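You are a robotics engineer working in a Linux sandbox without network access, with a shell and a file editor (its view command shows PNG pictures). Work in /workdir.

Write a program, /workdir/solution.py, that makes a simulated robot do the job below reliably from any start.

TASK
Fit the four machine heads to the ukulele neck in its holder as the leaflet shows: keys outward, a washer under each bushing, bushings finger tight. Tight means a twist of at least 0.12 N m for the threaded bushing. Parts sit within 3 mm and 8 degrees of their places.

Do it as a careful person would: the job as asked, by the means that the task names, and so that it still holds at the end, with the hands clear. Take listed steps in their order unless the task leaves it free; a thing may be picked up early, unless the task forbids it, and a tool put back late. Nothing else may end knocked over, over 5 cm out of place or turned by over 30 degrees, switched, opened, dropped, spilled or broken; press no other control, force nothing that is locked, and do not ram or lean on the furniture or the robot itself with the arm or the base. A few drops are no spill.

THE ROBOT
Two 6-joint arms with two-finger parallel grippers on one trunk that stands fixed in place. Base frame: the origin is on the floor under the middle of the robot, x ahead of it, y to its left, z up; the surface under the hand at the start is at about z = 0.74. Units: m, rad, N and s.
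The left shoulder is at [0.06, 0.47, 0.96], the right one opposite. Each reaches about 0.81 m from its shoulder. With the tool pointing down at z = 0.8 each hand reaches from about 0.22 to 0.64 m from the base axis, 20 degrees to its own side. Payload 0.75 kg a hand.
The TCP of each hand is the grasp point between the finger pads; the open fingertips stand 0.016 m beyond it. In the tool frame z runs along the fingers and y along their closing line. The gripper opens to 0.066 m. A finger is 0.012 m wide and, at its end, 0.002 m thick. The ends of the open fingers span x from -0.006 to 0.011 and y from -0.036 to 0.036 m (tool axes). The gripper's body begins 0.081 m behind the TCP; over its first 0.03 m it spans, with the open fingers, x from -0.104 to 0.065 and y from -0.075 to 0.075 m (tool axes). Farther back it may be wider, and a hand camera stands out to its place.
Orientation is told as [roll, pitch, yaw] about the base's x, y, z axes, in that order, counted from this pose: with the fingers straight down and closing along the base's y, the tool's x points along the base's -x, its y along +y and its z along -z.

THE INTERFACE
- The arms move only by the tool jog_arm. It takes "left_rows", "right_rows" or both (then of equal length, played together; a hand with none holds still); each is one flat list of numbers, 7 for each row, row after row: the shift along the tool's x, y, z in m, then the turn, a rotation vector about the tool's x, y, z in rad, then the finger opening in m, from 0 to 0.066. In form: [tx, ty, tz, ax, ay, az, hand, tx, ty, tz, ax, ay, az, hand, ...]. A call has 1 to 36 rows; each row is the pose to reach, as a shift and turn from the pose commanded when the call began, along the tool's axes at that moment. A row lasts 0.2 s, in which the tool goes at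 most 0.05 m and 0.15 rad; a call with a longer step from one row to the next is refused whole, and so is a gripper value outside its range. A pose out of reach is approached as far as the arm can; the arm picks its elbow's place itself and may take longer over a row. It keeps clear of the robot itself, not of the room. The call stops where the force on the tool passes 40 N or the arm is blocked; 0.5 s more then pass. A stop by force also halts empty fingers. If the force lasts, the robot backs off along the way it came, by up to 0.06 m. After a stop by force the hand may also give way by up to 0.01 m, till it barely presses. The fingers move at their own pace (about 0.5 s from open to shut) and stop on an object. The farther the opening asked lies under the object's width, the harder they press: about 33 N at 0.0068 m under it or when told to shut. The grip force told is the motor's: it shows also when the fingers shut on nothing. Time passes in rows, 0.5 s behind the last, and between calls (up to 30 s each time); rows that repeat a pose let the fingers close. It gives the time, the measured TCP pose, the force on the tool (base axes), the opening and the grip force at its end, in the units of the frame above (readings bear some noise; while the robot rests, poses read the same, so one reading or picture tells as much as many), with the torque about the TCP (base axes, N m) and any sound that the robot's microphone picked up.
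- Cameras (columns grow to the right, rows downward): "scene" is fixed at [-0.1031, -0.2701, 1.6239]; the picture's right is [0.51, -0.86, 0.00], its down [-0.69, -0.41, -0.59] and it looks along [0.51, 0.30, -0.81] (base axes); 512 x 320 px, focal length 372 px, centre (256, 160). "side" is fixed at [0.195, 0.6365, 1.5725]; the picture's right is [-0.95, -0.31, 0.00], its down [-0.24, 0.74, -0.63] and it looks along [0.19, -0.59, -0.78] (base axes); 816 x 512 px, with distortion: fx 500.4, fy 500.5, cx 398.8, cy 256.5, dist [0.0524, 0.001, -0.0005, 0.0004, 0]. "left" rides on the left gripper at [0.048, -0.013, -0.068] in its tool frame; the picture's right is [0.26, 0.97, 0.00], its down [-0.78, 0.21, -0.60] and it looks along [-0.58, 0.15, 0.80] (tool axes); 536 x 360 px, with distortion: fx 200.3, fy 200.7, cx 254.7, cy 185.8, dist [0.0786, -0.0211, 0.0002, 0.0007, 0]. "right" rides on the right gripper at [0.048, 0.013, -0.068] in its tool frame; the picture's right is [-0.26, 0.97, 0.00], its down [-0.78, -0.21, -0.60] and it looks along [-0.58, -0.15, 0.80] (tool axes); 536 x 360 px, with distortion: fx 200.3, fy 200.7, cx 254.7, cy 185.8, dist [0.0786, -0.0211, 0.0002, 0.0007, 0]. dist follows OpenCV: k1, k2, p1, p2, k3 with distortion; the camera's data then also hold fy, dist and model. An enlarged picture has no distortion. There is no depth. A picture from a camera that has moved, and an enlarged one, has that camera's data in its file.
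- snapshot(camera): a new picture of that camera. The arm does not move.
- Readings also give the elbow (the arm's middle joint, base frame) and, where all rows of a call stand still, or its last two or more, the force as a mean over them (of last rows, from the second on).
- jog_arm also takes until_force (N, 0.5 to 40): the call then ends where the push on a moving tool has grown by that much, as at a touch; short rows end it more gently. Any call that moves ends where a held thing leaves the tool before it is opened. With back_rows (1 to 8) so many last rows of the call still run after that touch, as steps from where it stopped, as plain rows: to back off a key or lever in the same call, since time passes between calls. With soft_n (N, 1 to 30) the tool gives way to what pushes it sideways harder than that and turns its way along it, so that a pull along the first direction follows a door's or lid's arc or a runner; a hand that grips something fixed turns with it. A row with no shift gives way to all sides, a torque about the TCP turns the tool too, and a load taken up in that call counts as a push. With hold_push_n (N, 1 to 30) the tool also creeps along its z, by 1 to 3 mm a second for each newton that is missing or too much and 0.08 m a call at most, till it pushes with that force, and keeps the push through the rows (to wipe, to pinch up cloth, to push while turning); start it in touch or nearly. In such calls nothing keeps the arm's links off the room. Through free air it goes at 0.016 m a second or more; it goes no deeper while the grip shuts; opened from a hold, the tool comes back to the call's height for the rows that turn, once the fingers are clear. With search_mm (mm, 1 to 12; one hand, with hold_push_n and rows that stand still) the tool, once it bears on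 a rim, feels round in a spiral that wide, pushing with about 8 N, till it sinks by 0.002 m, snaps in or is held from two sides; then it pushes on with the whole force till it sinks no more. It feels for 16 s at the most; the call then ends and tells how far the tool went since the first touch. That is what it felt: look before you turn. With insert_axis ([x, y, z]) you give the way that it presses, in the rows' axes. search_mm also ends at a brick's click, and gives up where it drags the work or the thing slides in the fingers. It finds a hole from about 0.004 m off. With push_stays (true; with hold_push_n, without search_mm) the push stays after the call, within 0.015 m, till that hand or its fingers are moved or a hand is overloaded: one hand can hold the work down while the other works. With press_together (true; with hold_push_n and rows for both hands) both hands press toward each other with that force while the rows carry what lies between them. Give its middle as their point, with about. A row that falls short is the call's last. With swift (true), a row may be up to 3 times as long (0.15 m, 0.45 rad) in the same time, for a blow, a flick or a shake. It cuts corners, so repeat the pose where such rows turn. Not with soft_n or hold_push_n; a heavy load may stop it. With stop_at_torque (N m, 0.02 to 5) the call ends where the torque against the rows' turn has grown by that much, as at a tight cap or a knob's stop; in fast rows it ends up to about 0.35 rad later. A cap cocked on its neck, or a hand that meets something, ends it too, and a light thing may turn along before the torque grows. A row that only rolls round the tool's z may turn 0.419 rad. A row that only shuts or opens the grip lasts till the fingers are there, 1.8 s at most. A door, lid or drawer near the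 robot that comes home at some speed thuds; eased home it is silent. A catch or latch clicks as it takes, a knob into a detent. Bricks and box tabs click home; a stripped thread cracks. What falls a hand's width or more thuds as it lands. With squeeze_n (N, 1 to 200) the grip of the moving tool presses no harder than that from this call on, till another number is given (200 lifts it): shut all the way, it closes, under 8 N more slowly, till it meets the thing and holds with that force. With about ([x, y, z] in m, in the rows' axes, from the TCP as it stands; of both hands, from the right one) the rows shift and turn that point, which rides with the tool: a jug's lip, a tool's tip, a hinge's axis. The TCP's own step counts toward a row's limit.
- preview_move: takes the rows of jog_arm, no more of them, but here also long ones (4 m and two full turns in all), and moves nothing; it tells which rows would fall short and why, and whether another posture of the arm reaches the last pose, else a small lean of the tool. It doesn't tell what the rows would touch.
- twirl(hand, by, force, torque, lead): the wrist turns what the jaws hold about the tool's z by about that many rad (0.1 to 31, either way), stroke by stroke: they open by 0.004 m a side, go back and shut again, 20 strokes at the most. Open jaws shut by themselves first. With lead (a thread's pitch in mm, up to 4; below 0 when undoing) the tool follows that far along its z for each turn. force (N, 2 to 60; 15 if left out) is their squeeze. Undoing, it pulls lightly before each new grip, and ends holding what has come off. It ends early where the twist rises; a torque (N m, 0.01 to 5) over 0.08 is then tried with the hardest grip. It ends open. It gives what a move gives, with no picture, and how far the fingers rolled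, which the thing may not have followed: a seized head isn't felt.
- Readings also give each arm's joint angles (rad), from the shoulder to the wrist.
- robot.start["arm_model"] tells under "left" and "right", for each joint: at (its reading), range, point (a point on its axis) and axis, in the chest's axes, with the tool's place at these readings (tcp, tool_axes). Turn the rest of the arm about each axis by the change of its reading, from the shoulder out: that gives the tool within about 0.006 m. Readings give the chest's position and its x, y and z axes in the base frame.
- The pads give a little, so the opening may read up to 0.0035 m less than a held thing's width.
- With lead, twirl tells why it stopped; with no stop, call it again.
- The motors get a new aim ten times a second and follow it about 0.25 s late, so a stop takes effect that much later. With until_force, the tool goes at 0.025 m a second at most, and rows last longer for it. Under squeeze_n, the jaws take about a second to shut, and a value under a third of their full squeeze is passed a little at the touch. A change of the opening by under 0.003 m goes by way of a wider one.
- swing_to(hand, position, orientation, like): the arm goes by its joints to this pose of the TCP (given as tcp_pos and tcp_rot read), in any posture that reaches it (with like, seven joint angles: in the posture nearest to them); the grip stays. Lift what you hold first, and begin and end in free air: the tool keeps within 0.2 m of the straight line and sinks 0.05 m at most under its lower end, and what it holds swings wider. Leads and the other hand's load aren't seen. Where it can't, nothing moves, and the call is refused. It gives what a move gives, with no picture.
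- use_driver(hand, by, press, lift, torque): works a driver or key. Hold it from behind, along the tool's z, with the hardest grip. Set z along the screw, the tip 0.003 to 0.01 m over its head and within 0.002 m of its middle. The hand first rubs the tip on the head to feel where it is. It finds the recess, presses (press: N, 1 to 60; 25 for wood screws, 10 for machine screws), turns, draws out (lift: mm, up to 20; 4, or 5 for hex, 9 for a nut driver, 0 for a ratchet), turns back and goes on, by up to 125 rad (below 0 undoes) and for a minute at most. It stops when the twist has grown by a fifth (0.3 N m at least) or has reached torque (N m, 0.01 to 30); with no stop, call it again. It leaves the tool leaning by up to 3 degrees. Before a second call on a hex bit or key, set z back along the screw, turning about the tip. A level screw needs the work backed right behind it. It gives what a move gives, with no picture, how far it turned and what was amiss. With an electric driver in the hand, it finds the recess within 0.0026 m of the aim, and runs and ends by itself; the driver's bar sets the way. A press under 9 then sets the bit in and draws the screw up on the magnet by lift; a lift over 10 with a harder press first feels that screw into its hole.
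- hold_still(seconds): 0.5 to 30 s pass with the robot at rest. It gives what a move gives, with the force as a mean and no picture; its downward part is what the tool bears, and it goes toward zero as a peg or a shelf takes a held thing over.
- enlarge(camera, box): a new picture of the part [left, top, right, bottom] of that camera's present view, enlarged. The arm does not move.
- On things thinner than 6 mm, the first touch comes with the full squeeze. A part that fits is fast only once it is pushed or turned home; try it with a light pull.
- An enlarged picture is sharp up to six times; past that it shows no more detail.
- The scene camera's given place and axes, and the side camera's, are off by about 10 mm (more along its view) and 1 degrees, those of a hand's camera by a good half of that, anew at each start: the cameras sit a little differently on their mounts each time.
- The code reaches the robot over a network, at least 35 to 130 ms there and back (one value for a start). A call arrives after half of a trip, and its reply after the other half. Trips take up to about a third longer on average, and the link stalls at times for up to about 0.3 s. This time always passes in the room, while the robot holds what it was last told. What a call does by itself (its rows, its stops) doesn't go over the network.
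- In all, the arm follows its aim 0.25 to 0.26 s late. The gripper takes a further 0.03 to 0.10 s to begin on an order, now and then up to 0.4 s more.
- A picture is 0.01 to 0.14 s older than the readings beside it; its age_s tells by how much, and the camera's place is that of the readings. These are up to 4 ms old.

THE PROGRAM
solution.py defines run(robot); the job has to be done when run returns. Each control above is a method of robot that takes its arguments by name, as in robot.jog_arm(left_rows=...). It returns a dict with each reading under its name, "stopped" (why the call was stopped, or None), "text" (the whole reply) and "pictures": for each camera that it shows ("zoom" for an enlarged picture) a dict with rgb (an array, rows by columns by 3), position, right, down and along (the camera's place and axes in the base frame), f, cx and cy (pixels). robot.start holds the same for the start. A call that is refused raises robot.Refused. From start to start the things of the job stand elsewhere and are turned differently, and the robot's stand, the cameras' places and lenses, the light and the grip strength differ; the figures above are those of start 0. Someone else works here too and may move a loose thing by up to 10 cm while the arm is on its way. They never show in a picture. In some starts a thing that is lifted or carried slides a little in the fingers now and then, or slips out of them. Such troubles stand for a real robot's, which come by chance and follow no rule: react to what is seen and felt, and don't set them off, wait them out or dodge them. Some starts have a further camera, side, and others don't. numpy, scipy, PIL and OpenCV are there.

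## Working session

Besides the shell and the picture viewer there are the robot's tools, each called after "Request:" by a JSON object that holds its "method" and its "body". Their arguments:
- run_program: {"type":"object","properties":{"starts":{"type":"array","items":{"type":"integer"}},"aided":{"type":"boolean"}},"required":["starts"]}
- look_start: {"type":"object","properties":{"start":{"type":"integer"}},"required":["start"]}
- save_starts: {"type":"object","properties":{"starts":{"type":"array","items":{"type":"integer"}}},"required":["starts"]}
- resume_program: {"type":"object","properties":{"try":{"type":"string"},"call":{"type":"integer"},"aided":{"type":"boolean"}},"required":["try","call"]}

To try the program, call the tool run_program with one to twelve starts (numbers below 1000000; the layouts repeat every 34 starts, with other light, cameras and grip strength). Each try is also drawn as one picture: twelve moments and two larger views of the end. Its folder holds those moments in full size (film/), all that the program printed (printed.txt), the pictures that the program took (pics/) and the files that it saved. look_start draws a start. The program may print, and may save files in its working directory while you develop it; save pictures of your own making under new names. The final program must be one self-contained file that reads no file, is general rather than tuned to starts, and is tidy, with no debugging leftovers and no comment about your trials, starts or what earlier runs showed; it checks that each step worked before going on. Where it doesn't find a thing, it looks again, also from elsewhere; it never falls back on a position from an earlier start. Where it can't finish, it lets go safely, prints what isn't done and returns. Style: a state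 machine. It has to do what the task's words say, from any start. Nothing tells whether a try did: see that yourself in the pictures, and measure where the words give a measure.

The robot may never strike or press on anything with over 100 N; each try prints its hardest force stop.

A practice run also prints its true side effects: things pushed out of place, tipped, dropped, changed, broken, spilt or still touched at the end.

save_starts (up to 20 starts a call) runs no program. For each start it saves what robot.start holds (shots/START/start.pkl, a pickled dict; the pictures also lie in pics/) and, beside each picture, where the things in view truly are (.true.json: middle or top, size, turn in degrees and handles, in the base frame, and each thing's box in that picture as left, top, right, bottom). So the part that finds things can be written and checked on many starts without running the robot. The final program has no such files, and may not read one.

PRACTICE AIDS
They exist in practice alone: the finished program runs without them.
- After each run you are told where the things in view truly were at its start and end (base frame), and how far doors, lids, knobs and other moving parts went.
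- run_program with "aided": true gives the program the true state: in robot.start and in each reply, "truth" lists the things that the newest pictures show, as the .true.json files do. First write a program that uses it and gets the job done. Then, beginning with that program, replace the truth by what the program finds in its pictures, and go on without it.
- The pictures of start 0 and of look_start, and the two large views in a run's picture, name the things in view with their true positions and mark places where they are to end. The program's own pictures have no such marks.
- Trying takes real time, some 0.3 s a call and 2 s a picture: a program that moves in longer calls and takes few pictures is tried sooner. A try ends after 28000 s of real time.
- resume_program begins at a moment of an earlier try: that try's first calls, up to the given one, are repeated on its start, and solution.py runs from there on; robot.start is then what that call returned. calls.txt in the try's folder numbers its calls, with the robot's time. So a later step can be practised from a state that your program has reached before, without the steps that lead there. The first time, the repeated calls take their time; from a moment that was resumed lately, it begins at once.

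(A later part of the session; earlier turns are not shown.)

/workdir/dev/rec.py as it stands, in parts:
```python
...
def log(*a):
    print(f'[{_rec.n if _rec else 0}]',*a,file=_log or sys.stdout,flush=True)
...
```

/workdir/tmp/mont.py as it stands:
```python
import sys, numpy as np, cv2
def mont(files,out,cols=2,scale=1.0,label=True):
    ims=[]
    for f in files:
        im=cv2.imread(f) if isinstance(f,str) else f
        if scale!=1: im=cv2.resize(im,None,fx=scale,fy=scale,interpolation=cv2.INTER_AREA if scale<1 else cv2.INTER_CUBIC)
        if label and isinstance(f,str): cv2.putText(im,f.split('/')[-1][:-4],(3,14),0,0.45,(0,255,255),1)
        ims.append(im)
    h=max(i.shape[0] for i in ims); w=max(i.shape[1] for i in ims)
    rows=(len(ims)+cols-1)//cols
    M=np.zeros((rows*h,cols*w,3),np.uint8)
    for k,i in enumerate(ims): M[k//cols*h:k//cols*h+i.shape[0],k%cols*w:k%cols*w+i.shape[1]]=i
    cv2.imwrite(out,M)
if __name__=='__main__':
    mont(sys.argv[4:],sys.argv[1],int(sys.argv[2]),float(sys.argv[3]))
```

```bash
cd /workdir && cat > tmp/lg.py <<'E'
import sys,glob,re
run=sys.argv[1]; run=sorted(glob.glob('/workdir/runs/'+run+'*'))[-1]; lo=int(sys.argv[2]) if len(sys.argv)>2 else 0; hi=int(sys.argv[3]) if len(sys.argv)>3 else 10**9
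pat=sys.argv[4] if len(sys.argv)>4 else '.'
H=[]; n=0
for l in open(run+'/log.txt'):
    l=re.sub(r'\s+',' ',l).replace('[ ','[').replace(' ]',']').strip(); m=re.match(r'\[(\d+)\]',l); n=int(m[1]) if m else n
    if not lo<=n<=hi: continue
    if '] hover' in l: H.append(l.split('hover ')[1]); continue
    if H and re.search(pat,'hover'): print('   hover x%d'%len(H),H[0],'->',H[-1])
    H=[]
    if re.search(pat,l): print(l[:260])
E
python3 tmp/lg.py 018 29
```

```text
[29] chi [2.2, 4.8, 1.8, 4.2, 2.0, 5.6, 4.9, 2.0, 2.8, 1.9, 2.6, 4.3]
[29] [453.66 18.76 742.58] -90.38576564412845
[29] [0.58 0.31 -0.09 -1.02 0.09 -1.03 0.6 0.53 1.1 0.18] [-2.09 1.23 8.76] [0.3 -0.41 -0.23]
[29] [-0.61 0.27 -0.09 0.69 1.74 1.54 0.61 0.41 0.66 0.79] [4.66 -1.38 6.9] [-0.38 0.09 0.09]
[29] CHECKPOINT cal 29
[29] PLAN machine head left post 3 from [389.37 271.76 742.58] to [430.84 45.92 760.58] tilt -10 twist 32/-23 cpu 0.5
[33] found machine head 0.62 [0.87 -0.21 -1.32] mm [0.05 -0.01 0.62] deg
   hover x1 [-0.08 -0.32 -0.2] -> [-0.08 -0.32 -0.2]
[35] gap 0.0086 [0.77 0.32 0.16] mm [0.09 -0.25 -0.34] deg
[37] inhand 0.54 0.0086 [0.1 -0.32 -0.01] mm [0.85 0.15 -0.3] deg
[40] inhand 0.61 0.0086 [0.04 -0.67 0.28] mm [-0.91 0.2 0.53] deg
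[40] holder 0.83 1.03 [-0.14 0.06 0.06] mm [-0.23 0.12 -0.06] deg
   hover x3 [-0.2 -1.39 1.56] -> [-0.07 -0.79 0.87]
[44] inhand 0.61 0.0086 [0.03 0.14 -0.06] mm [-0.21 -0.1 -0.22] deg
[44] holder 0.82 1.01 [0.05 0.5 0.21] mm [-0.17 0.07 -0.] deg
   hover x14 [-0.5 -0.72 0.71] -> [-0.43 -0.62 1.1]
[58] in [1.41 1.13 9.54] height 8.5
[61] placed 0.57 [0.34 0.68 -0.31] mm [0.52 -0.07 -0.99] deg
[61] PLAN machine head right post 1 from [468.09 -186.78 742.58] to [430.48 -8.08 760.58] tilt -10 twist -151/9 cpu 0.3
[66] found machine head 0.67 [-3.37 -1.84 -1.71] mm [-0.19 -0.16 -0.7] deg
   hover x5 [0.94 0.77 0.26] -> [-0.61 -0.36 -0.34]
[72] gap 0.0086 [0.76 0.67 0.76] mm [-0.3 0.44 -0.14] deg
[74] inhand 0.56 0.0086 [1.02 0.61 -0.28] mm [1.05 -1.06 0.7] deg
[77] inhand 0.54 0.0086 [0.09 0.09 0.43] mm [-0.52 0.42 0.34] deg
[77] holder 0.82 0.97 [-0.03 -0.18 0.59] mm [-0.35 -0.13 0.05] deg
   hover x1 [-0.2 -0.06 -0.55] -> [-0.2 -0.06 -0.55]
[79] inhand 0.53 0.0086 [0.09 0.09 0.01] mm [-0.01 -0.11 0.4] deg
[79] holder 0.77 0.74 [0.01 -0.32 0.29] mm [-0.34 -0.06 0.03] deg
   hover x1 [-0.13 -0.1 -0.2] -> [-0.13 -0.1 -0.2]
[79] in [-0.13 -0.1 8.3] height 8.5
[82] placed 0.47 [-0.59 -0.45 -1.73] mm [-0.1 -0.77 1.96] deg
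[82] PLAN machine head right post 0 from [451.99 -107.02 742.58] to [476.48 -8.39 760.58] tilt -20 twist -12/13 cpu 0.1
[86] found machine head 0.73 [-1.25 -1.82 -0.88] mm [-0. 0.07 -0.05] deg
   hover x3 [0.59 0.58 0.67] -> [0.48 0.7 0.66]
[90] gap 0.0086 [-0.46 0.39 -0.44] mm [-0.01 0.17 -0.26] deg
[92] inhand 0.55 0.0086 [-0.41 -0.53 -0.27] mm [-0.69 0.45 -0.05] deg
[95] inhand 0.52 0.0086 [-0.15 0.33 0.12] mm [1.04 -0.04 -0.12] deg
[95] holder 0.79 0.48 [0.04 0.4 0.72] mm [-0.2 -0.24 -0.11] deg
   hover x1 [0.26 -0.55 0.08] -> [0.26 -0.55 0.08]
[97] inhand 0.53 0.0086 [0.06 0.02 -0.07] mm [-0.56 0.07 -0.3] deg
[97] holder 0.8 0.41 [-0.07 0.12 0.82] mm [-0.3 -0.22 -0.12] deg
   hover x14 [0.57 -0.64 -0.04] -> [0.06 -0.33 -0.12]
[110] in [0.06 -0.33 8.38] height 8.5
[113] placed 0.37 [1.47 -2.12 -0.15] mm [-4.26 -1.31 2.54] deg
[113] PLAN machine head right post 2 from [535.37 -100.47 742.58] to [476.84 45.61 760.58] tilt -30 twist 0/-2 cpu 0.0
[117] found machine head 0.73 [-1.03 -1.74 -0.23] mm [-0.05 0.06 0.36] deg
   hover x3 [-0.72 -0.14 -1.31] -> [-0.2 0.25 -0.31]
[121] gap 0.0086 [-0.38 0.73 0.08] mm [-0.17 0.31 -0.01] deg
[123] inhand 0.58 0.0086 [0.13 0.74 0.4] mm [0.04 -0.4 -1.27] deg
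[126] inhand 0.57 0.0086 [0.31 0.26 -0.36] mm [-0.56 0.89 0.54] deg
[126] holder 0.74 0.37 [-0.46 1.07 -0.07] mm [0.39 -0.42 -0.18] deg
   hover x2 [0.92 -0.74 0.07] -> [-0.58 -0.26 0.19]
[129] inhand 0.59 0.0086 [-0.15 0.03 -0.19] mm [-0.19 0.68 -0.43] deg
[129] holder 0.8 0.36 [-0.63 1.22 0.14] mm [0.36 -0.33 -0.24] deg
   hover x13 [-0.92 -0.34 -0.24] -> [-0.16 -0.12 -0.15]
[141] in [-0.16 -0.12 8.35] height 8.5
[144] placed 0.56 [-0.64 0.39 0.25] mm [0.19 0.16 -1.17] deg
[144] CHECKPOINT heads 144
[144] PLAN neck left post 0 from [296.72 13.02 742.58] to [453.66 18.76 776.58] tilt 0 twist -37/-53 cpu 0.0
[149] found neck 0.4 [8.88 -1.35 -1.07] mm [-0.1 -0.42 -0.34] deg
   hover x1 [0.07 0.43 -0.11] -> [0.07 0.43 -0.11]
[151] gap 0.0452 [0.54 0.1 0.2] mm [-0.24 -0.02 0.27] deg
[153] inhand 0.26 0.0452 [-0.03 0.07 0.04] mm [0.09 -0.16 -0.1] deg
[158] neck 0.35 holder 0.62 own 0.28 off [-1.79 -1.8 41.85] mm [-0.57 0.73 0.38] deg own [-0.11 -1.09 38.71] mm [-0.07 1.11 -0.09] deg belief [0.45 -0.83 41.04] mm [-0.46 -0.01 0.1] deg
   hover x2 [-0.25 -1.04 0.83] -> [-0.07 -0.45 0.38]
[162] neck 0.46 holder 0.64 own 0.35 off [-5.65 0.68 37.74] mm [0.52 1.06 0.08] deg own [1.02 1.58 34.97] mm [0.36 1.03 0.28] deg belief [0.45 -0.06 37.38] mm [0.28 0.15 -0.35] deg
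   hover x1 [0.47 0.18 -0.17] -> [0.47 0.18 -0.17]
[165] neck 0.63 holder 0.66 own 0.65 off [-0.34 0.24 38.11] mm [-1.63 -1.4 -0.41] deg own [-0.19 0.97 34.55] mm [-0.12 -1.26 -0.36] deg belief [-0.18 0.47 36.83] mm [-0.07 -0.05 0.24] deg
[168] neck 0.67 holder 0.64 own 0.84 off [-0.1 0.89 36.51] mm [-0.56 -2.25 0.21] deg own [-0.91 1.49 33.63] mm [1.42 -2.88 0.05] deg belief [-0.16 1. 29.47] mm [0.06 -0.29 0.06] deg
[171] neck 0.29 holder 0.67 own 0.44 off [-1.49 12. 25.38] mm [1.97 -2.6 2.03] deg own [-0.41 11.5 27.14] mm [-0.09 -2.83 1.53] deg belief [-0.95 12.85 25.94] mm [1.06 -0.77 2.08] deg
[174] neck 0.25 holder 0.65 own 0.45 off [-3.39 15.12 15.8] mm [0.11 -0.27 2.95] deg own [-1.25 11.74 23.79] mm [-1.53 -1.55 1.43] deg belief [-0.32 12.09 19.59] mm [1.22 -0.65 1.68] deg
[176] CHECKPOINT neck 176
Traceback (most recent call last):
File "solution.py", line 1239, in go
try: f(_rec)
~^^^^^^
File "solution.py", line 1250, in run
doall(job,WASHERS); checkpoint(job,'washers')
~~~~~^^^^^^^^^^^^^
File "<string>", line 38, in doall
File "solution.py", line 1059, in choose
raise Setback(f"no {kind.name} can be gripped")
<run_path>.Setback: no washer can be gripped
[176] end; real 135 cpu 10
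```

```bash
cd /workdir && grep hover runs/018_start0/log.txt | awk -F'[][]' '{n=$2+0; if((n>=44&&n<=58)||(n>=97&&n<=110)||(n>=129&&n<=141)) printf "[%s] ", $4; if(n==58||n==110) print ""}' | sed 's/  */ /g'; ls runs/018_start0/*.jpg | xargs -n1 basename | tr '\n' ' '; python3 tmp/mont.py tmp/a.png 3 1 runs/018_start0/v097_inhand.jpg runs/018_start0/v113_placed.jpg runs/018_start0/v149_found.jpg runs/018_start0/v158_neck.jpg runs/018_start0/v158_own.jpg runs/018_start0/v162_neck.jpg runs/018_start0/v165_neck.jpg runs/018_start0/v168_neck.jpg runs/018_start0/v171_neck.jpg
```

```text
[-0.5 -0.72 0.71] [-0.32 0.26 0.31] [-0.11 0.44 0.3 ] [-0.11 0.44 0.3 ] [-0.11 0.54 0.3 ] [-0.11 0.44 0.3 ] [ 0.84 -0.35 0.4 ] [ 1.08 -0.14 0.4 ] [ 1.08 -0.14 0.4 ] [-0.74 1.25 0.61] [-1.02 0.11 0.8 ] [-0.53 -0.51 1.1 ] [-0.53 -0.51 1.1 ] [-0.43 -0.62 1.1 ] [ 0.57 -0.64 -0.04] [-0.12 -1.4 0.38] [-0.5 -0.43 0.47] [-0.42 -0.27 0.58] [-0.41 -0.27 0.68] [0.91 1.12 2.66] [1.19 1.66 0.74] [-0.56 0.41 0.18] [-0.46 0.41 0.18] [-0.44 0.35 0.18] [ 1.58 -0.65 0.06] [-0.7 -0.64 -1.62] [-0.19 -0.61 -0.22] [ 0.06 -0.33 -0.12] 
[-0.92 -0.34 -0.24] [-0.56 -0.86 -0.05] [0.97 0.9 0.25] [ 0.52 0.2 -0.35] [ 0.17 0.55 -0.24] [-0.51 1. -0.14] [-0.5 -2. -1.15] [-0.66 -1.95 -1.06] [0.52 1.75 0.66] [-0.06 1.35 0.46] [ 1.5 -0.86 0.14] [ 0.57 -0.4 -0.05] [-0.16 -0.12 -0.15] v033_found.jpg v037_inhand.jpg v040_inhand.jpg v044_inhand.jpg v061_placed.jpg v066_found.jpg v074_inhand.jpg v077_inhand.jpg v079_inhand.jpg v082_placed.jpg v086_found.jpg v092_inhand.jpg v095_inhand.jpg v097_inhand.jpg v113_placed.jpg v117_found.jpg v123_inhand.jpg v126_inhand.jpg v129_inhand.jpg v144_placed.jpg v149_found.jpg v153_inhand.jpg v158_neck.jpg v158_own.jpg v162_neck.jpg v162_own.jpg v165_neck.jpg v165_own.jpg v168_neck.jpg v168_own.jpg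 v171_neck.jpg v171_own.jpg v174_neck.jpg v174_own.jpg 
```

View /workdir/tmp/a.png

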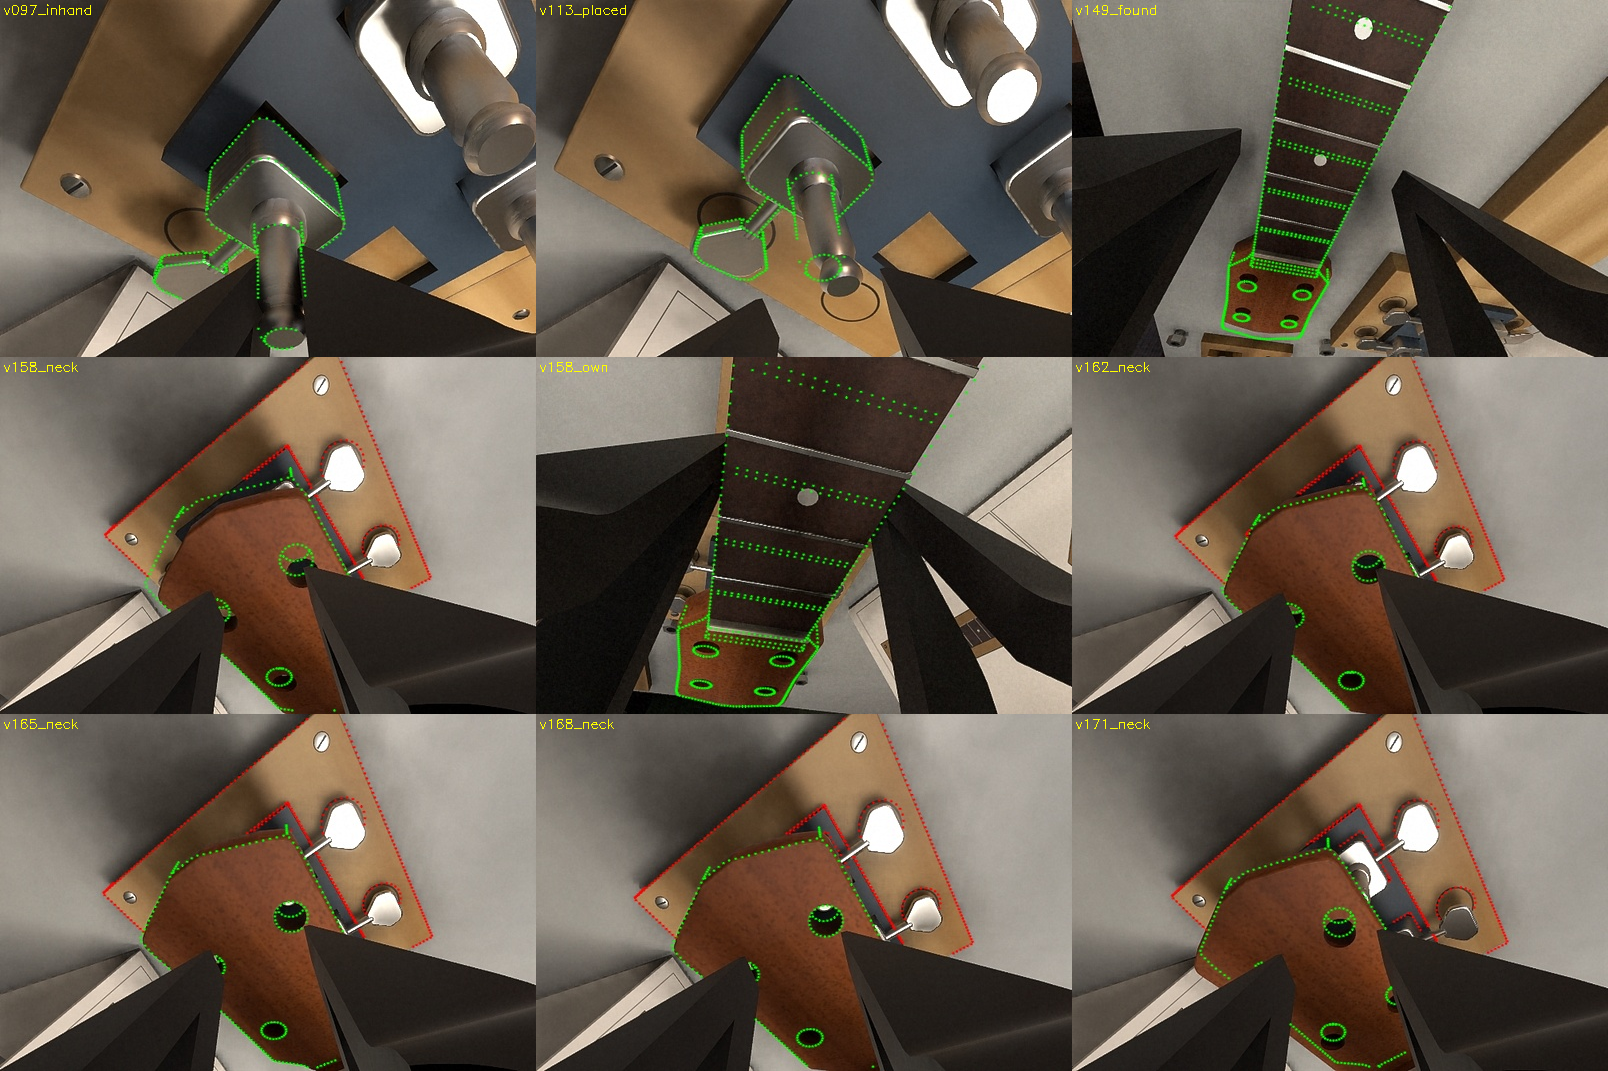

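```bash
cd /workdir && wc -l src/*.py dev/*.py build.py && cat build.py && cat src/p1_geometry.py src/p2_shapes.py
```

```text
    94 src/p1_geometry.py
   113 src/p2_shapes.py
    71 src/p2b_things.py
   186 src/p3_vision.py
   264 src/p4_arm.py
   128 src/p5_bench.py
   109 src/p6_parts.py
    52 src/p7_bench.py
   158 src/p8_job.py
    59 dev/dv.py
    25 dev/e1.py
    46 dev/e2.py
    27 dev/e3.py
     8 dev/e4.py
    13 dev/e5.py
    26 dev/e6.py
    66 dev/ex.py
    41 dev/ex2.py
    63 dev/exlib.py
  1185 dev/lib.py
    53 dev/rec.py
   112 dev/v0.py
     9 build.py
  2908 total
"""build.py [final | tail.py]: joins src/p*.py; with a tail it adds the recorder and that experiment"""
import glob, sys
body=''.join(open(f).read().rstrip('\n')+'\n\n\n' for f in sorted(glob.glob('/workdir/src/p*.py'))).rstrip('\n')+'\n'
open('/workdir/dev/lib.py','w').write(body)
if len(sys.argv)>1:
    if sys.argv[1]!='final':
        body='import os\nos.environ["OMP_NUM_THREADS"]=os.environ["OPENBLAS_NUM_THREADS"]="1"\n'+body+'\n\n'+open('/workdir/dev/rec.py').read()+'\n\n'+open(sys.argv[1]).read()+'\n\nrun=recorded(run)\n'
    open('/workdir/solution.py','w').write(body)
    import runpy; runpy.run_path('/workdir/solution.py')
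"""Fits four machine heads, the neck, four washers and four bushings together in the holder."""
import functools
import itertools

import cv2
import numpy as np

# ---------------------------------------------------------------------------------------------
# Geometry. A pose is a 4 x 4 matrix; lengths are in metres and angles in radians.
# ---------------------------------------------------------------------------------------------

MM, DEG = 1e-3, np.pi / 180
X, Y, Z = np.eye(3)


def unit(v):
    v = np.asarray(v, float)
    return v / (np.linalg.norm(v, axis=-1, keepdims=True) + 1e-12)


def norm(v):
    return np.linalg.norm(v, axis=-1)


def wrap(angle, period=2 * np.pi):
    return (angle + period / 2) % period - period / 2


def turn(vector):
    """The rotation matrix of a rotation vector."""
    return cv2.Rodrigues(np.array(vector, float))[0]


def turn_vector(R):
    """The rotation vector of a rotation matrix."""
    w = np.array([R[2, 1] - R[1, 2], R[0, 2] - R[2, 0], R[1, 0] - R[0, 1]]) / 2
    sine, cosine = np.sqrt(w @ w), (np.trace(R) - 1) / 2
    if cosine < -0.99:
        return cv2.Rodrigues(np.ascontiguousarray(R))[0].ravel()
    return w * (np.arctan2(sine, cosine) / sine if sine > 1e-9 else 1.0)


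def swing(a, b):
    """The shortest rotation that takes direction a to direction b."""
    axis = np.cross(a, b)
    return turn(unit(axis) * np.arctan2(norm(axis), np.dot(a, b)))


def pose(p=(0, 0, 0), R=np.eye(3)):
    M = np.eye(4)
    M[:3, :3], M[:3, 3] = R, p
    return M


def level(p, yaw):
    return pose(p, turn(Z * yaw))


def inverse(M):
    return pose(-M[:3, :3].T @ M[:3, 3], M[:3, :3].T)


def carry(M, points):
    return np.asarray(points) @ M[:3, :3].T + M[:3, 3]


def nudge(x):
    """The pose of six numbers: a shift and a rotation vector."""
    return pose(x[:3], turn(x[3:]))


def six(M):
    return np.concatenate([M[:3, 3], turn_vector(M[:3, :3])])


def shifted(M, by):
    M = M.copy()
    M[..., :3, 3] += by
    return M


def turned(M, R, about):
    return pose(about + R @ (M[:3, 3] - about), R @ M[:3, :3])


def heading(v):
    return np.arctan2(v[1], v[0])


def lean(M):
    """The angle between a pose's z axis and the vertical."""
    return np.arccos(np.clip(M[2, 2], -1, 1))


# ---------------------------------------------------------------------------------------------
# Shapes: sets of edges that can be looked for in a picture. Outlines are given in millimetres.
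# ---------------------------------------------------------------------------------------------


def ring(radius, middle=(0, 0), corners=24):
    angles = np.arange(corners) * 2 * np.pi / corners
    return np.c_[np.cos(angles), np.sin(angles)] * radius * (1 + (4 / corners ** 2) * (corners > 6)) + middle


def box(x0, x1, y0, y1):
    return np.array([(x0, y0), (x1, y0), (x1, y1), (x0, y1)], float)


def oblong(a, b, middle=(0, 0), radius=0.0):
    corners = box(radius - a, a - radius, radius - b, b - radius) + middle
    if not radius:
        return corners
    return np.vstack([corner + radius * np.c_[np.cos(t), np.sin(t)] for k, corner in enumerate(corners)
                      for t in [(np.linspace(0, 1, 5) + k + 2) * np.pi / 2]])


def mirrored(half):
    """The outline of a thing that is the same on both sides of its x axis."""
    half = np.array(half, float)
    return np.vstack([half * [1, -1], half[::-1][half[::-1, 1] > 0]])


def at(outline, z):
    return np.c_[outline, np.broadcast_to(z, len(outline))] * MM


def drawn(points, closed=True):
    """Edges that are seen from anywhere above: start, end, both faces' normals and smoothness."""
    edges = np.c_[points, np.roll(points, -1, 0), np.tile([0, 0, 1, 0, 0, 1, 0], (len(points), 1))]
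    return edges if closed else edges[:-1]


class Solid:
    """A convex body between two outlines, with holes through it and the rims that show."""

    def __init__(self, lower, upper, holes=(), rims=("lower", "upper")):
        self.lower, self.upper, self.holes, self.rims = lower, upper, holes, rims
        self.corners = np.vstack([lower, upper])
        self.sides = unit(np.cross(np.roll(lower, -1, 0) - lower, upper - lower) * 1e6)
        spokes = upper - upper.mean(0)
        self.top = unit(np.cross(spokes, np.roll(spokes, -1, 0)).sum(0) * 1e6)
        self.normals = np.vstack([self.sides, self.top, -self.top])
        self.offsets = (self.normals @ self.corners.T).max(1)

    def edges(self, hollow=False):
        sides, one = -self.sides if hollow else self.sides, np.ones((len(self.lower), 1))
        edges = [np.c_[rim, np.roll(rim, -1, 0), sides, one * face, 0 * one]
                 for name, rim, face in (("lower", self.lower, -self.top), ("upper", self.upper, self.top))
                 if name in self.rims]
        if not hollow:
            before = np.roll(sides, 1, 0)
            edges.append(np.c_[self.lower, self.upper, sides, before, (sides * before).sum(1) > 0.85])
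        return np.vstack(edges + [hole.edges(True) for hole in self.holes])

    def span(self, points, eye):
        along = (eye - points) @ self.normals.T
        share = (self.offsets - points @ self.normals.T) / np.where(abs(along) < 1e-12, 1e-12, along)
        return np.where(along < 0, share, -9).max(1), np.where(along >= 0, share, 9).min(1)

    def hides(self, points, eye):
        enter, leave = self.span(points, eye)
        enter = np.maximum(enter, 0)
        hidden = (enter + 1e-3 < leave) & (enter < 1)
        for hole in self.holes:
            first, last = hole.span(points, eye)
            hidden &= (first > enter + 1e-3) | (last < leave - 1e-3)
        return hidden


def prism(outline, z0, z1, holes=(), rims=("lower", "upper"), top=None):
    return Solid(at(outline, z0), at(outline if top is None else top, z1), holes, rims)


class Shape:
    """Points along the edges of some solids, and along further lines, some millimetres apart."""

    def __init__(self, solids, lines=(), step=1.5):
        self.solids, self.cache = solids, {}
        edges = np.vstack([solid.edges() for solid in solids] + list(lines))
        runs = edges[:, 3:6] - edges[:, :3]
        counts = np.maximum(1, np.round(norm(runs) / (step * MM))).astype(int)
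        index = np.repeat(np.arange(len(edges)), counts)
        self.index, self.share = index, np.concatenate([(np.arange(n) + 0.5) / n for n in counts])
        self.points = edges[index, :3] + runs[index] * self.share[:, None]
        self.tangents, self.lengths = unit(runs[index]), (norm(runs) / counts)[index]
        self.faces, self.smooth = edges[index, 6:12].reshape(-1, 2, 3), edges[index, 12] > 0
        self.corners = np.vstack([edges[:, :3], edges[:, 3:6]])
        self.middle = (self.corners.min(0) + self.corners.max(0)) / 2
        self.size = norm(self.corners - self.middle).max()

    def seen(self, eye):
        """The indices of the points that show from a place in the shape's frame."""
        facing = np.einsum("nij,nj->ni", self.faces, eye - self.points) > 0
        index = np.flatnonzero(np.where(self.smooth, facing.sum(1) == 1, facing.any(1)))
        lifted = self.points[index] + 0.15 * MM * unit(self.faces[index].sum(1))
        return index[~np.any([solid.hides(lifted, eye) for solid in self.solids], 0)]

    def sketch(self, eye, count=110):
        """Some of the seen points, spread evenly; near places share one answer."""
        key = tuple(np.round(unit(eye - self.middle) * 8))
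        if key not in self.cache:
            index = self.seen(self.middle + unit(key) * norm(eye - self.middle))
            total = np.cumsum(self.lengths[index])
            self.cache[key] = index[np.searchsorted(total, (np.arange(count) + 0.5) / count * total[-1])]
        return self.cache[key]
```

```bash
cd /workdir && cat src/p2b_things.py src/p3_vision.py
```

```text
# Each thing's origin lies on its underside; the holder's and the neck's amid the four posts.
POSTS = np.array([(27, 23), (27, -23), (-27, 23), (-27, -23)], float)
RIDGES = np.array([(x, -25) for x in (-67.5, -22.5, 22.5, 67.5)])
PLATE, NEST, BODY, POST, HEADSTOCK, WASHER_TOP, BARREL, HEX = 18.0, 24.0, 16.0, 50.0, 14.0, 1.6, 7.0, 13.5
UPPER = ("upper",)


def holder_shape():
    pockets = [prism(oblong(15.36, 12.38, post), PLATE, NEST) for post in POSTS]
    return Shape([prism(oblong(52, 40.5), PLATE, NEST, pockets), prism(box(-70.3, 74.5, -79.5, 79.5), 0, PLATE, rims=UPPER)],
                 [drawn(at(ring(11.8, post * [1, 60.25 / 23]), PLATE)) for post in POSTS]
                 + [drawn(at([(-72, y), (-130, y)], PLATE), False) for y in (-45, 45)], step=2.5)


def tail_shape():
    cheeks = [prism(box(-375, -335, *edges), PLATE, 44, rims=UPPER) for edges in ((-39.5, -32), (32, 39.5))]
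    return Shape([prism(box(-385, -70.3, -45, 45), 0, PLATE, rims=UPPER),
                  prism(box(-375, -335, -32, 32), PLATE, PLATE + BODY, rims=UPPER), *cheeks], step=3)


def head_shape():
    """The key points along x."""
    stem = [at(ring(2.1, (0, 10.3), 12), x)[:, [2, 0, 1]] for x in (11.7, 26.6)]
    key = mirrored([(26.6, 3.7), (36.1, 11.5), (43.3, 9.8), (45.3, 6.4)])
    return Shape([prism(oblong(11.7, 14.7, radius=4.4), 0, BODY), prism(ring(5.7), BODY, 23.5, rims=UPPER),
                  prism(ring(4.95), 23.5, 40, rims=()), prism(ring(4.95), 46.5, 48, rims=()),
                  prism(ring(4.95), 48, POST, top=ring(3.8), rims=UPPER), Solid(*stem, rims=()),
                  prism(key, 8.7, 12.8)], step=1.2)


def neck_shape():
    outline = mirrored([(-71, 23), (-63.8, 25.8), (-49.7, 38.7), (0, 37.8), (46, 40.3), (55.2, 39), (68.1, 6)])
    frets = -78 - 520 * (1 - 2 ** (-np.arange(1, 15) / 12))
    return Shape([prism(outline, 0, HEADSTOCK, [prism(ring(7.05, post), 0, HEADSTOCK) for post in POSTS], UPPER),
                  prism(mirrored([(-377.5, 26.4), (-78, 22)]), 0, 24.9, rims=UPPER),
                  prism(box(-78, -74, -22, 22), 21, 27.6, rims=UPPER)],
                 [drawn(at([(x + side, -21), (x + side, 21)], 25.6), False) for x in frets for side in (-0.9, 0.9)],
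                 step=2.5)


def board_shape():
    return Shape([prism(oblong(90, 55), 0, 10, rims=UPPER)]
                 + [prism(oblong(3.75, 20, ridge), 10, 18, rims=UPPER) for ridge in RIDGES]
                 + [prism(ring(4, (x, 28), 16), 10, 18, rims=UPPER) for x, _ in RIDGES], step=3)


def bushing_shape():
    """The hexagon's corners lie on x, so its flats face y."""
    return Shape([prism(ring(9.82, corners=6), BARREL, HEX, [prism(ring(5.2), BARREL, HEX, rims=UPPER)]),
                  prism(ring(5.75), 0, BARREL, [prism(ring(5.2), 0, BARREL, rims=("lower",))])], step=0.8)


HOLDER, TAIL, HEAD, NECK, BOARD, BUSHING = (holder_shape(), tail_shape(), head_shape(), neck_shape(), board_shape(),
                                            bushing_shape())
WASHER = Shape([prism(ring(10.5, corners=40), 0, WASHER_TOP, [prism(ring(6.47, corners=40), 0, WASHER_TOP)])])


def hand_solids(gap):
    """Each finger's tip and root, in the tool frame."""
    solids = []
    for side in (-1, 1):
        def section(x0, x1, y0, y1, z):
            return at(box(x0, x1, *sorted(side * (gap / MM / 2 + np.array([y0, y1])))), z)
        knuckle = section(-12.2, 14.7, 2.9, 15.6, -15)
        solids += [Solid(knuckle, section(-1.4, 8.5, 0, 1.7, 16)), Solid(section(-37, 30, 3, 42, -75), knuckle)]
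    return solids


# The gripper's rail, its two cameras and the wrist, in the tool frame.
PALM = [prism(box(-27, 22, -75, 75), -103, -75), prism(box(25, 67, -25, 25), -100, -64),
        prism(box(-112, -30, -30, 30), -142, -93), prism(oblong(40, 40), -250, -103)]
# ---------------------------------------------------------------------------------------------
# Vision
# ---------------------------------------------------------------------------------------------


def camera_pose(picture):
    u, _, v = np.linalg.svd(np.array([picture["right"], picture["down"], picture["along"]]).T)
    return pose(picture["position"], u @ v)


def sample(image, pixels):
    pixels = pixels.astype(np.float32)
    return cv2.remap(image, pixels[..., 0], pixels[..., 1], cv2.INTER_LINEAR, borderMode=cv2.BORDER_REPLICATE)


def slopes(image):
    return [cv2.Sobel(image, -1, *order, scale=1 / 8) for order in ((1, 0), (0, 1))]


class View:
    """An undistorted picture with its camera's pose and the things that stand in its way."""

    def __init__(self, picture, camera, blockers=()):
        self.rgb, self.f, self.camera = picture["rgb"], picture["f"], camera
        self.centre = np.array([picture["cx"], picture["cy"]]) - 0.5
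        self.size = np.array(self.rgb.shape[1::-1])
        self.blockers, self.cache = list(blockers), {}

    def image(self, blur):
        return cv2.GaussianBlur(np.log(self.rgb.astype(np.float32) + 12), (0, 0), blur)

    def gradient(self, blur):
        """The slopes of the log colours, scaled to a step's height, and the level of their noise."""
        if blur not in self.cache:
            field = np.dstack(slopes(self.image(blur))) * np.float32(2.5 * np.hypot(blur, 0.7))
            self.cache = {blur: (field, np.quantile(norm(field[::5, ::5]), 0.35))}
        return self.cache[blur]

    def hidden(self, points):
        hidden = np.zeros(len(points), bool)
        for solids, M in self.blockers:
            local, eye = carry(inverse(M), points), carry(inverse(M), self.camera[:3, 3])
            for solid in solids:
                hidden |= solid.hides(local, eye)
        return hidden

    def pixels(self, points):
        P = carry(inverse(self.camera), points)
        return self.f * P[..., :2] / np.maximum(P[..., 2:], 1e-4) + self.centre

    def shows(self, points, border=4):
        pixels = self.pixels(points)
        return ((pixels > border) & (pixels < self.size - border)).all(-1) & ~self.hidden(points)

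    def edges(self, shape, M, reach):
        """For each seen point of a shape: its Jacobian, the way to the nearest edge, a weight."""
        index = shape.seen(carry(inverse(M), self.camera[:3, 3]))
        index = index[self.shows(carry(M, shape.points[index]))]
        if len(index) < 4:
            return np.zeros((0, 6)), np.zeros(0), np.zeros(0), np.zeros(0)
        points = carry(M, shape.points[index])
        pixels = self.pixels(points)
        along = unit(self.pixels(points + 1e-4 * shape.tangents[index] @ M[:3, :3].T) - pixels)
        across = along[:, ::-1] * [1, -1]
        scale = carry(inverse(self.camera), points)[:, 2] / self.f
        wide = max(reach / np.median(scale), 1.5)
        field, noise = self.gradient(1.0 if wide < 7 else 1.8)
        steps = np.linspace(-1, 1, 2 * int(min(2 * wide, 16)) + 3) * (wide + 0.5)
        line = pixels[:, None] + across[:, None] * steps[:, None]
        slope = sum(sample(field, line + along[:, None] * k) for k in (-2, 0, 2)).reshape(*line.shape, 3) / 3
        strength = norm(np.einsum("nkdc,nd->nkc", slope, across))
        skew = norm(np.einsum("nkdc,nd->nkc", slope, along))
        floor = 0.012 + 1.2 * noise
        peaks = (strength > np.roll(strength, 1, 1)) & (strength >= np.roll(strength, -1, 1))
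        merit = peaks * (skew < 0.45 * strength) * np.clip(strength / floor - 1, 0, None)
        merit = (merit / (merit + 2))[:, 1:-1]
        rows = np.arange(len(index))
        best = (merit * np.exp(-(steps[1:-1] / wide) ** 2)).argmax(1)
        a, b, c = (strength[rows, best + k] for k in range(3))
        offset = steps[best + 1] + (steps[1] - steps[0]) * np.clip((a - c) / np.minimum(a - 2 * b + c, -1e-9) / 2, -1, 1)
        normal = np.c_[across, -(across * (pixels - self.centre)).sum(1) / self.f] @ self.camera[:3, :3].T
        return (np.c_[normal, np.cross(points - M[:3, 3], normal)], offset * scale,
                np.minimum(3 * merit[rows, best], 1), shape.lengths[index])


class Fit:
    """A shape's pose, refined on the edges in some views.

    spread says how far the first guess may be off, along and about the given axes.
    """

    def __init__(self, views, shape, guess, spread, reaches, axes=np.eye(3)):
        both = np.kron(np.eye(2), axes)
        prior = both @ np.diag(1 / np.square(spread)) @ both.T
        M = guess
        for reach in np.array(reaches) * MM:
            J, offset, found, length = map(np.concatenate, zip(*(view.edges(shape, M, reach) for view in views)))
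            off = np.r_[M[:3, 3] - guess[:3, 3], turn_vector(M[:3, :3] @ guess[:3, :3].T)]
            step = np.zeros(6)
            for width in (0.8, 0.55, 0.4, 0.3):
                miss = (offset - J @ step) / (width * reach)
                weight = found * length / (1 + miss ** 2) ** 2 / (4 * MM * (0.3 * reach) ** 2)
                self.information = J.T * weight @ J
                step = np.linalg.solve(self.information + prior, J.T @ (weight * offset) - prior @ off)
            M = pose(M[:3, 3] + step[:3], turn(step[3:]) @ M[:3, :3])
        self.pose, self.length = M, length.sum()
        self.quality = (found * length * (abs(offset - J @ step) < 0.5 * reach)).sum() / (self.length + 1e-9)
        self.doubt = np.sqrt(np.diag(np.linalg.inv(self.information + prior)))


class Plan:
    """A view's edges, sorted by direction, on a level grid of squares at some height."""

    CELL = 20

    def __init__(self, view, low, high, z, grain):
        self.view, self.low, self.z, self.grain = view, np.array(low), z, grain
        self.counts = np.ceil((np.array(high) - low) / grain).astype(int)
        self.pad = 90
        grid = np.dstack(np.meshgrid(*(np.arange(-self.pad, n + self.pad) for n in self.counts)))
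        points = np.dstack([grid * grain + low, np.full(grid.shape[:2], z)])
        coarse = points[2::4, 2::4]
        self.open = view.shows(coarse.reshape(-1, 3), 1).reshape(coarse.shape[:2]).astype(np.uint8)
        self.open = cv2.resize(self.open, None, fx=4, fy=4, interpolation=cv2.INTER_NEAREST)
        self.open = cv2.erode(np.pad(self.open, (0, 4))[:grid.shape[0], :grid.shape[1]], np.ones((5, 5)))
        if not self.open.any():
            return
        fine = view.f * grain / np.median(norm(points[self.open > 0] - view.camera[:3, 3]))
        image = cv2.GaussianBlur(sample(view.image(max(0.5, 0.45 * fine)), view.pixels(points)), (0, 0), 0.6)
        gx, gy = slopes(image)
        angle = np.arctan2(2 * (gx * gy).sum(2), (gx * gx - gy * gy).sum(2)) / 2
        strength, step = np.sqrt((gx * gx + gy * gy).sum(2)), np.dstack([np.cos(angle), np.sin(angle)])
        ahead, behind = (sample(strength, grid + self.pad + step * k) for k in (1, -1))
        sharp = strength - np.minimum(*(sample(strength, grid + self.pad + step * k) for k in (2.5, -2.5)))
        floor = 0.004 + np.quantile(strength[self.open > 0], 0.35)
        edge = (strength >= np.maximum(ahead, behind)) * self.open * np.clip(sharp / floor / 2.5 - 0.3, 0, 1)
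        maps = []
        for k in range(8):
            near = np.clip(1.7 - abs(wrap(angle - k * np.pi / 8, np.pi)) / (np.pi / 12), 0, 1)
            maps.append(cv2.GaussianBlur(cv2.dilate((edge * near).astype(np.float32), np.ones((3, 3))), (0, 0), 0.8))
        maps = np.array(maps)
        self.maps = np.round(100 * (maps - 0.7 * maps.mean(0) - 0.3 * np.roll(maps, 4, 0))).astype(np.int8)
        self.busy = cv2.blur(edge.astype(np.float32), (21, 21))

    def cast(self, points):
        """The squares in which the camera sees these points."""
        eye = self.view.camera[:3, 3]
        flat = eye[:2] + (points[..., :2] - eye[:2]) * (eye[2] - self.z) / np.maximum(eye[2] - points[..., 2:], 0.01)
        return (flat - self.low) / self.grain + self.pad

    def scan(self, shape, rests, least):
        """Each cell's best match, as (score, pose); rests are the poses to try round the origin."""
        matches = []
        if not self.open.any():
            return matches
        windows = np.lib.stride_tricks.sliding_window_view(self.maps, (2 * self.CELL,) * 2, (1, 2))
        limit = np.array(windows.shape[2:0:-1]) - 1
        for cell in itertools.product(*(range(0, n, 2 * self.CELL) for n in self.counts)):
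            x, y = np.array(cell) + self.pad
            region = np.s_[y:y + 2 * self.CELL, x:x + 2 * self.CELL]
            if (self.busy[region] * self.open[region]).max() < 0.025:
                continue
            middle = np.r_[(np.array(cell) + self.CELL) * self.grain + self.low, 0]
            best = least, None
            for rest in rests:
                M = shifted(rest, middle)
                index = shape.sketch((self.view.camera[:3, 3] - M[:3, 3]) @ M[:3, :3])
                points = carry(M, shape.points[index])
                squares = self.cast(points)
                along = self.cast(points + 1e-4 * shape.tangents[index] @ M[:3, :3].T) - squares
                bins = np.round(np.arctan2(along[:, 1], along[:, 0]) * 8 / np.pi + 4).astype(int) % 8
                corner = np.clip(np.round(squares).astype(int) - self.CELL, 0, limit)
                scores = windows[bins, corner[:, 1], corner[:, 0]].sum(0, dtype=np.int16)
                row, column = divmod(scores.argmax(), 2 * self.CELL)
                score = scores[row, column] / 65 / len(index)
                if score > best[0]:
                    best = score, shifted(M, np.array([column - self.CELL, row - self.CELL, 0]) * self.grain)
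            if best[1] is not None:
                matches.append(best)
        return sorted(matches, key=lambda match: -match[0])


def spun(rest, yaws):
    return [level((0, 0, 0), yaw) @ rest for yaw in yaws]
```

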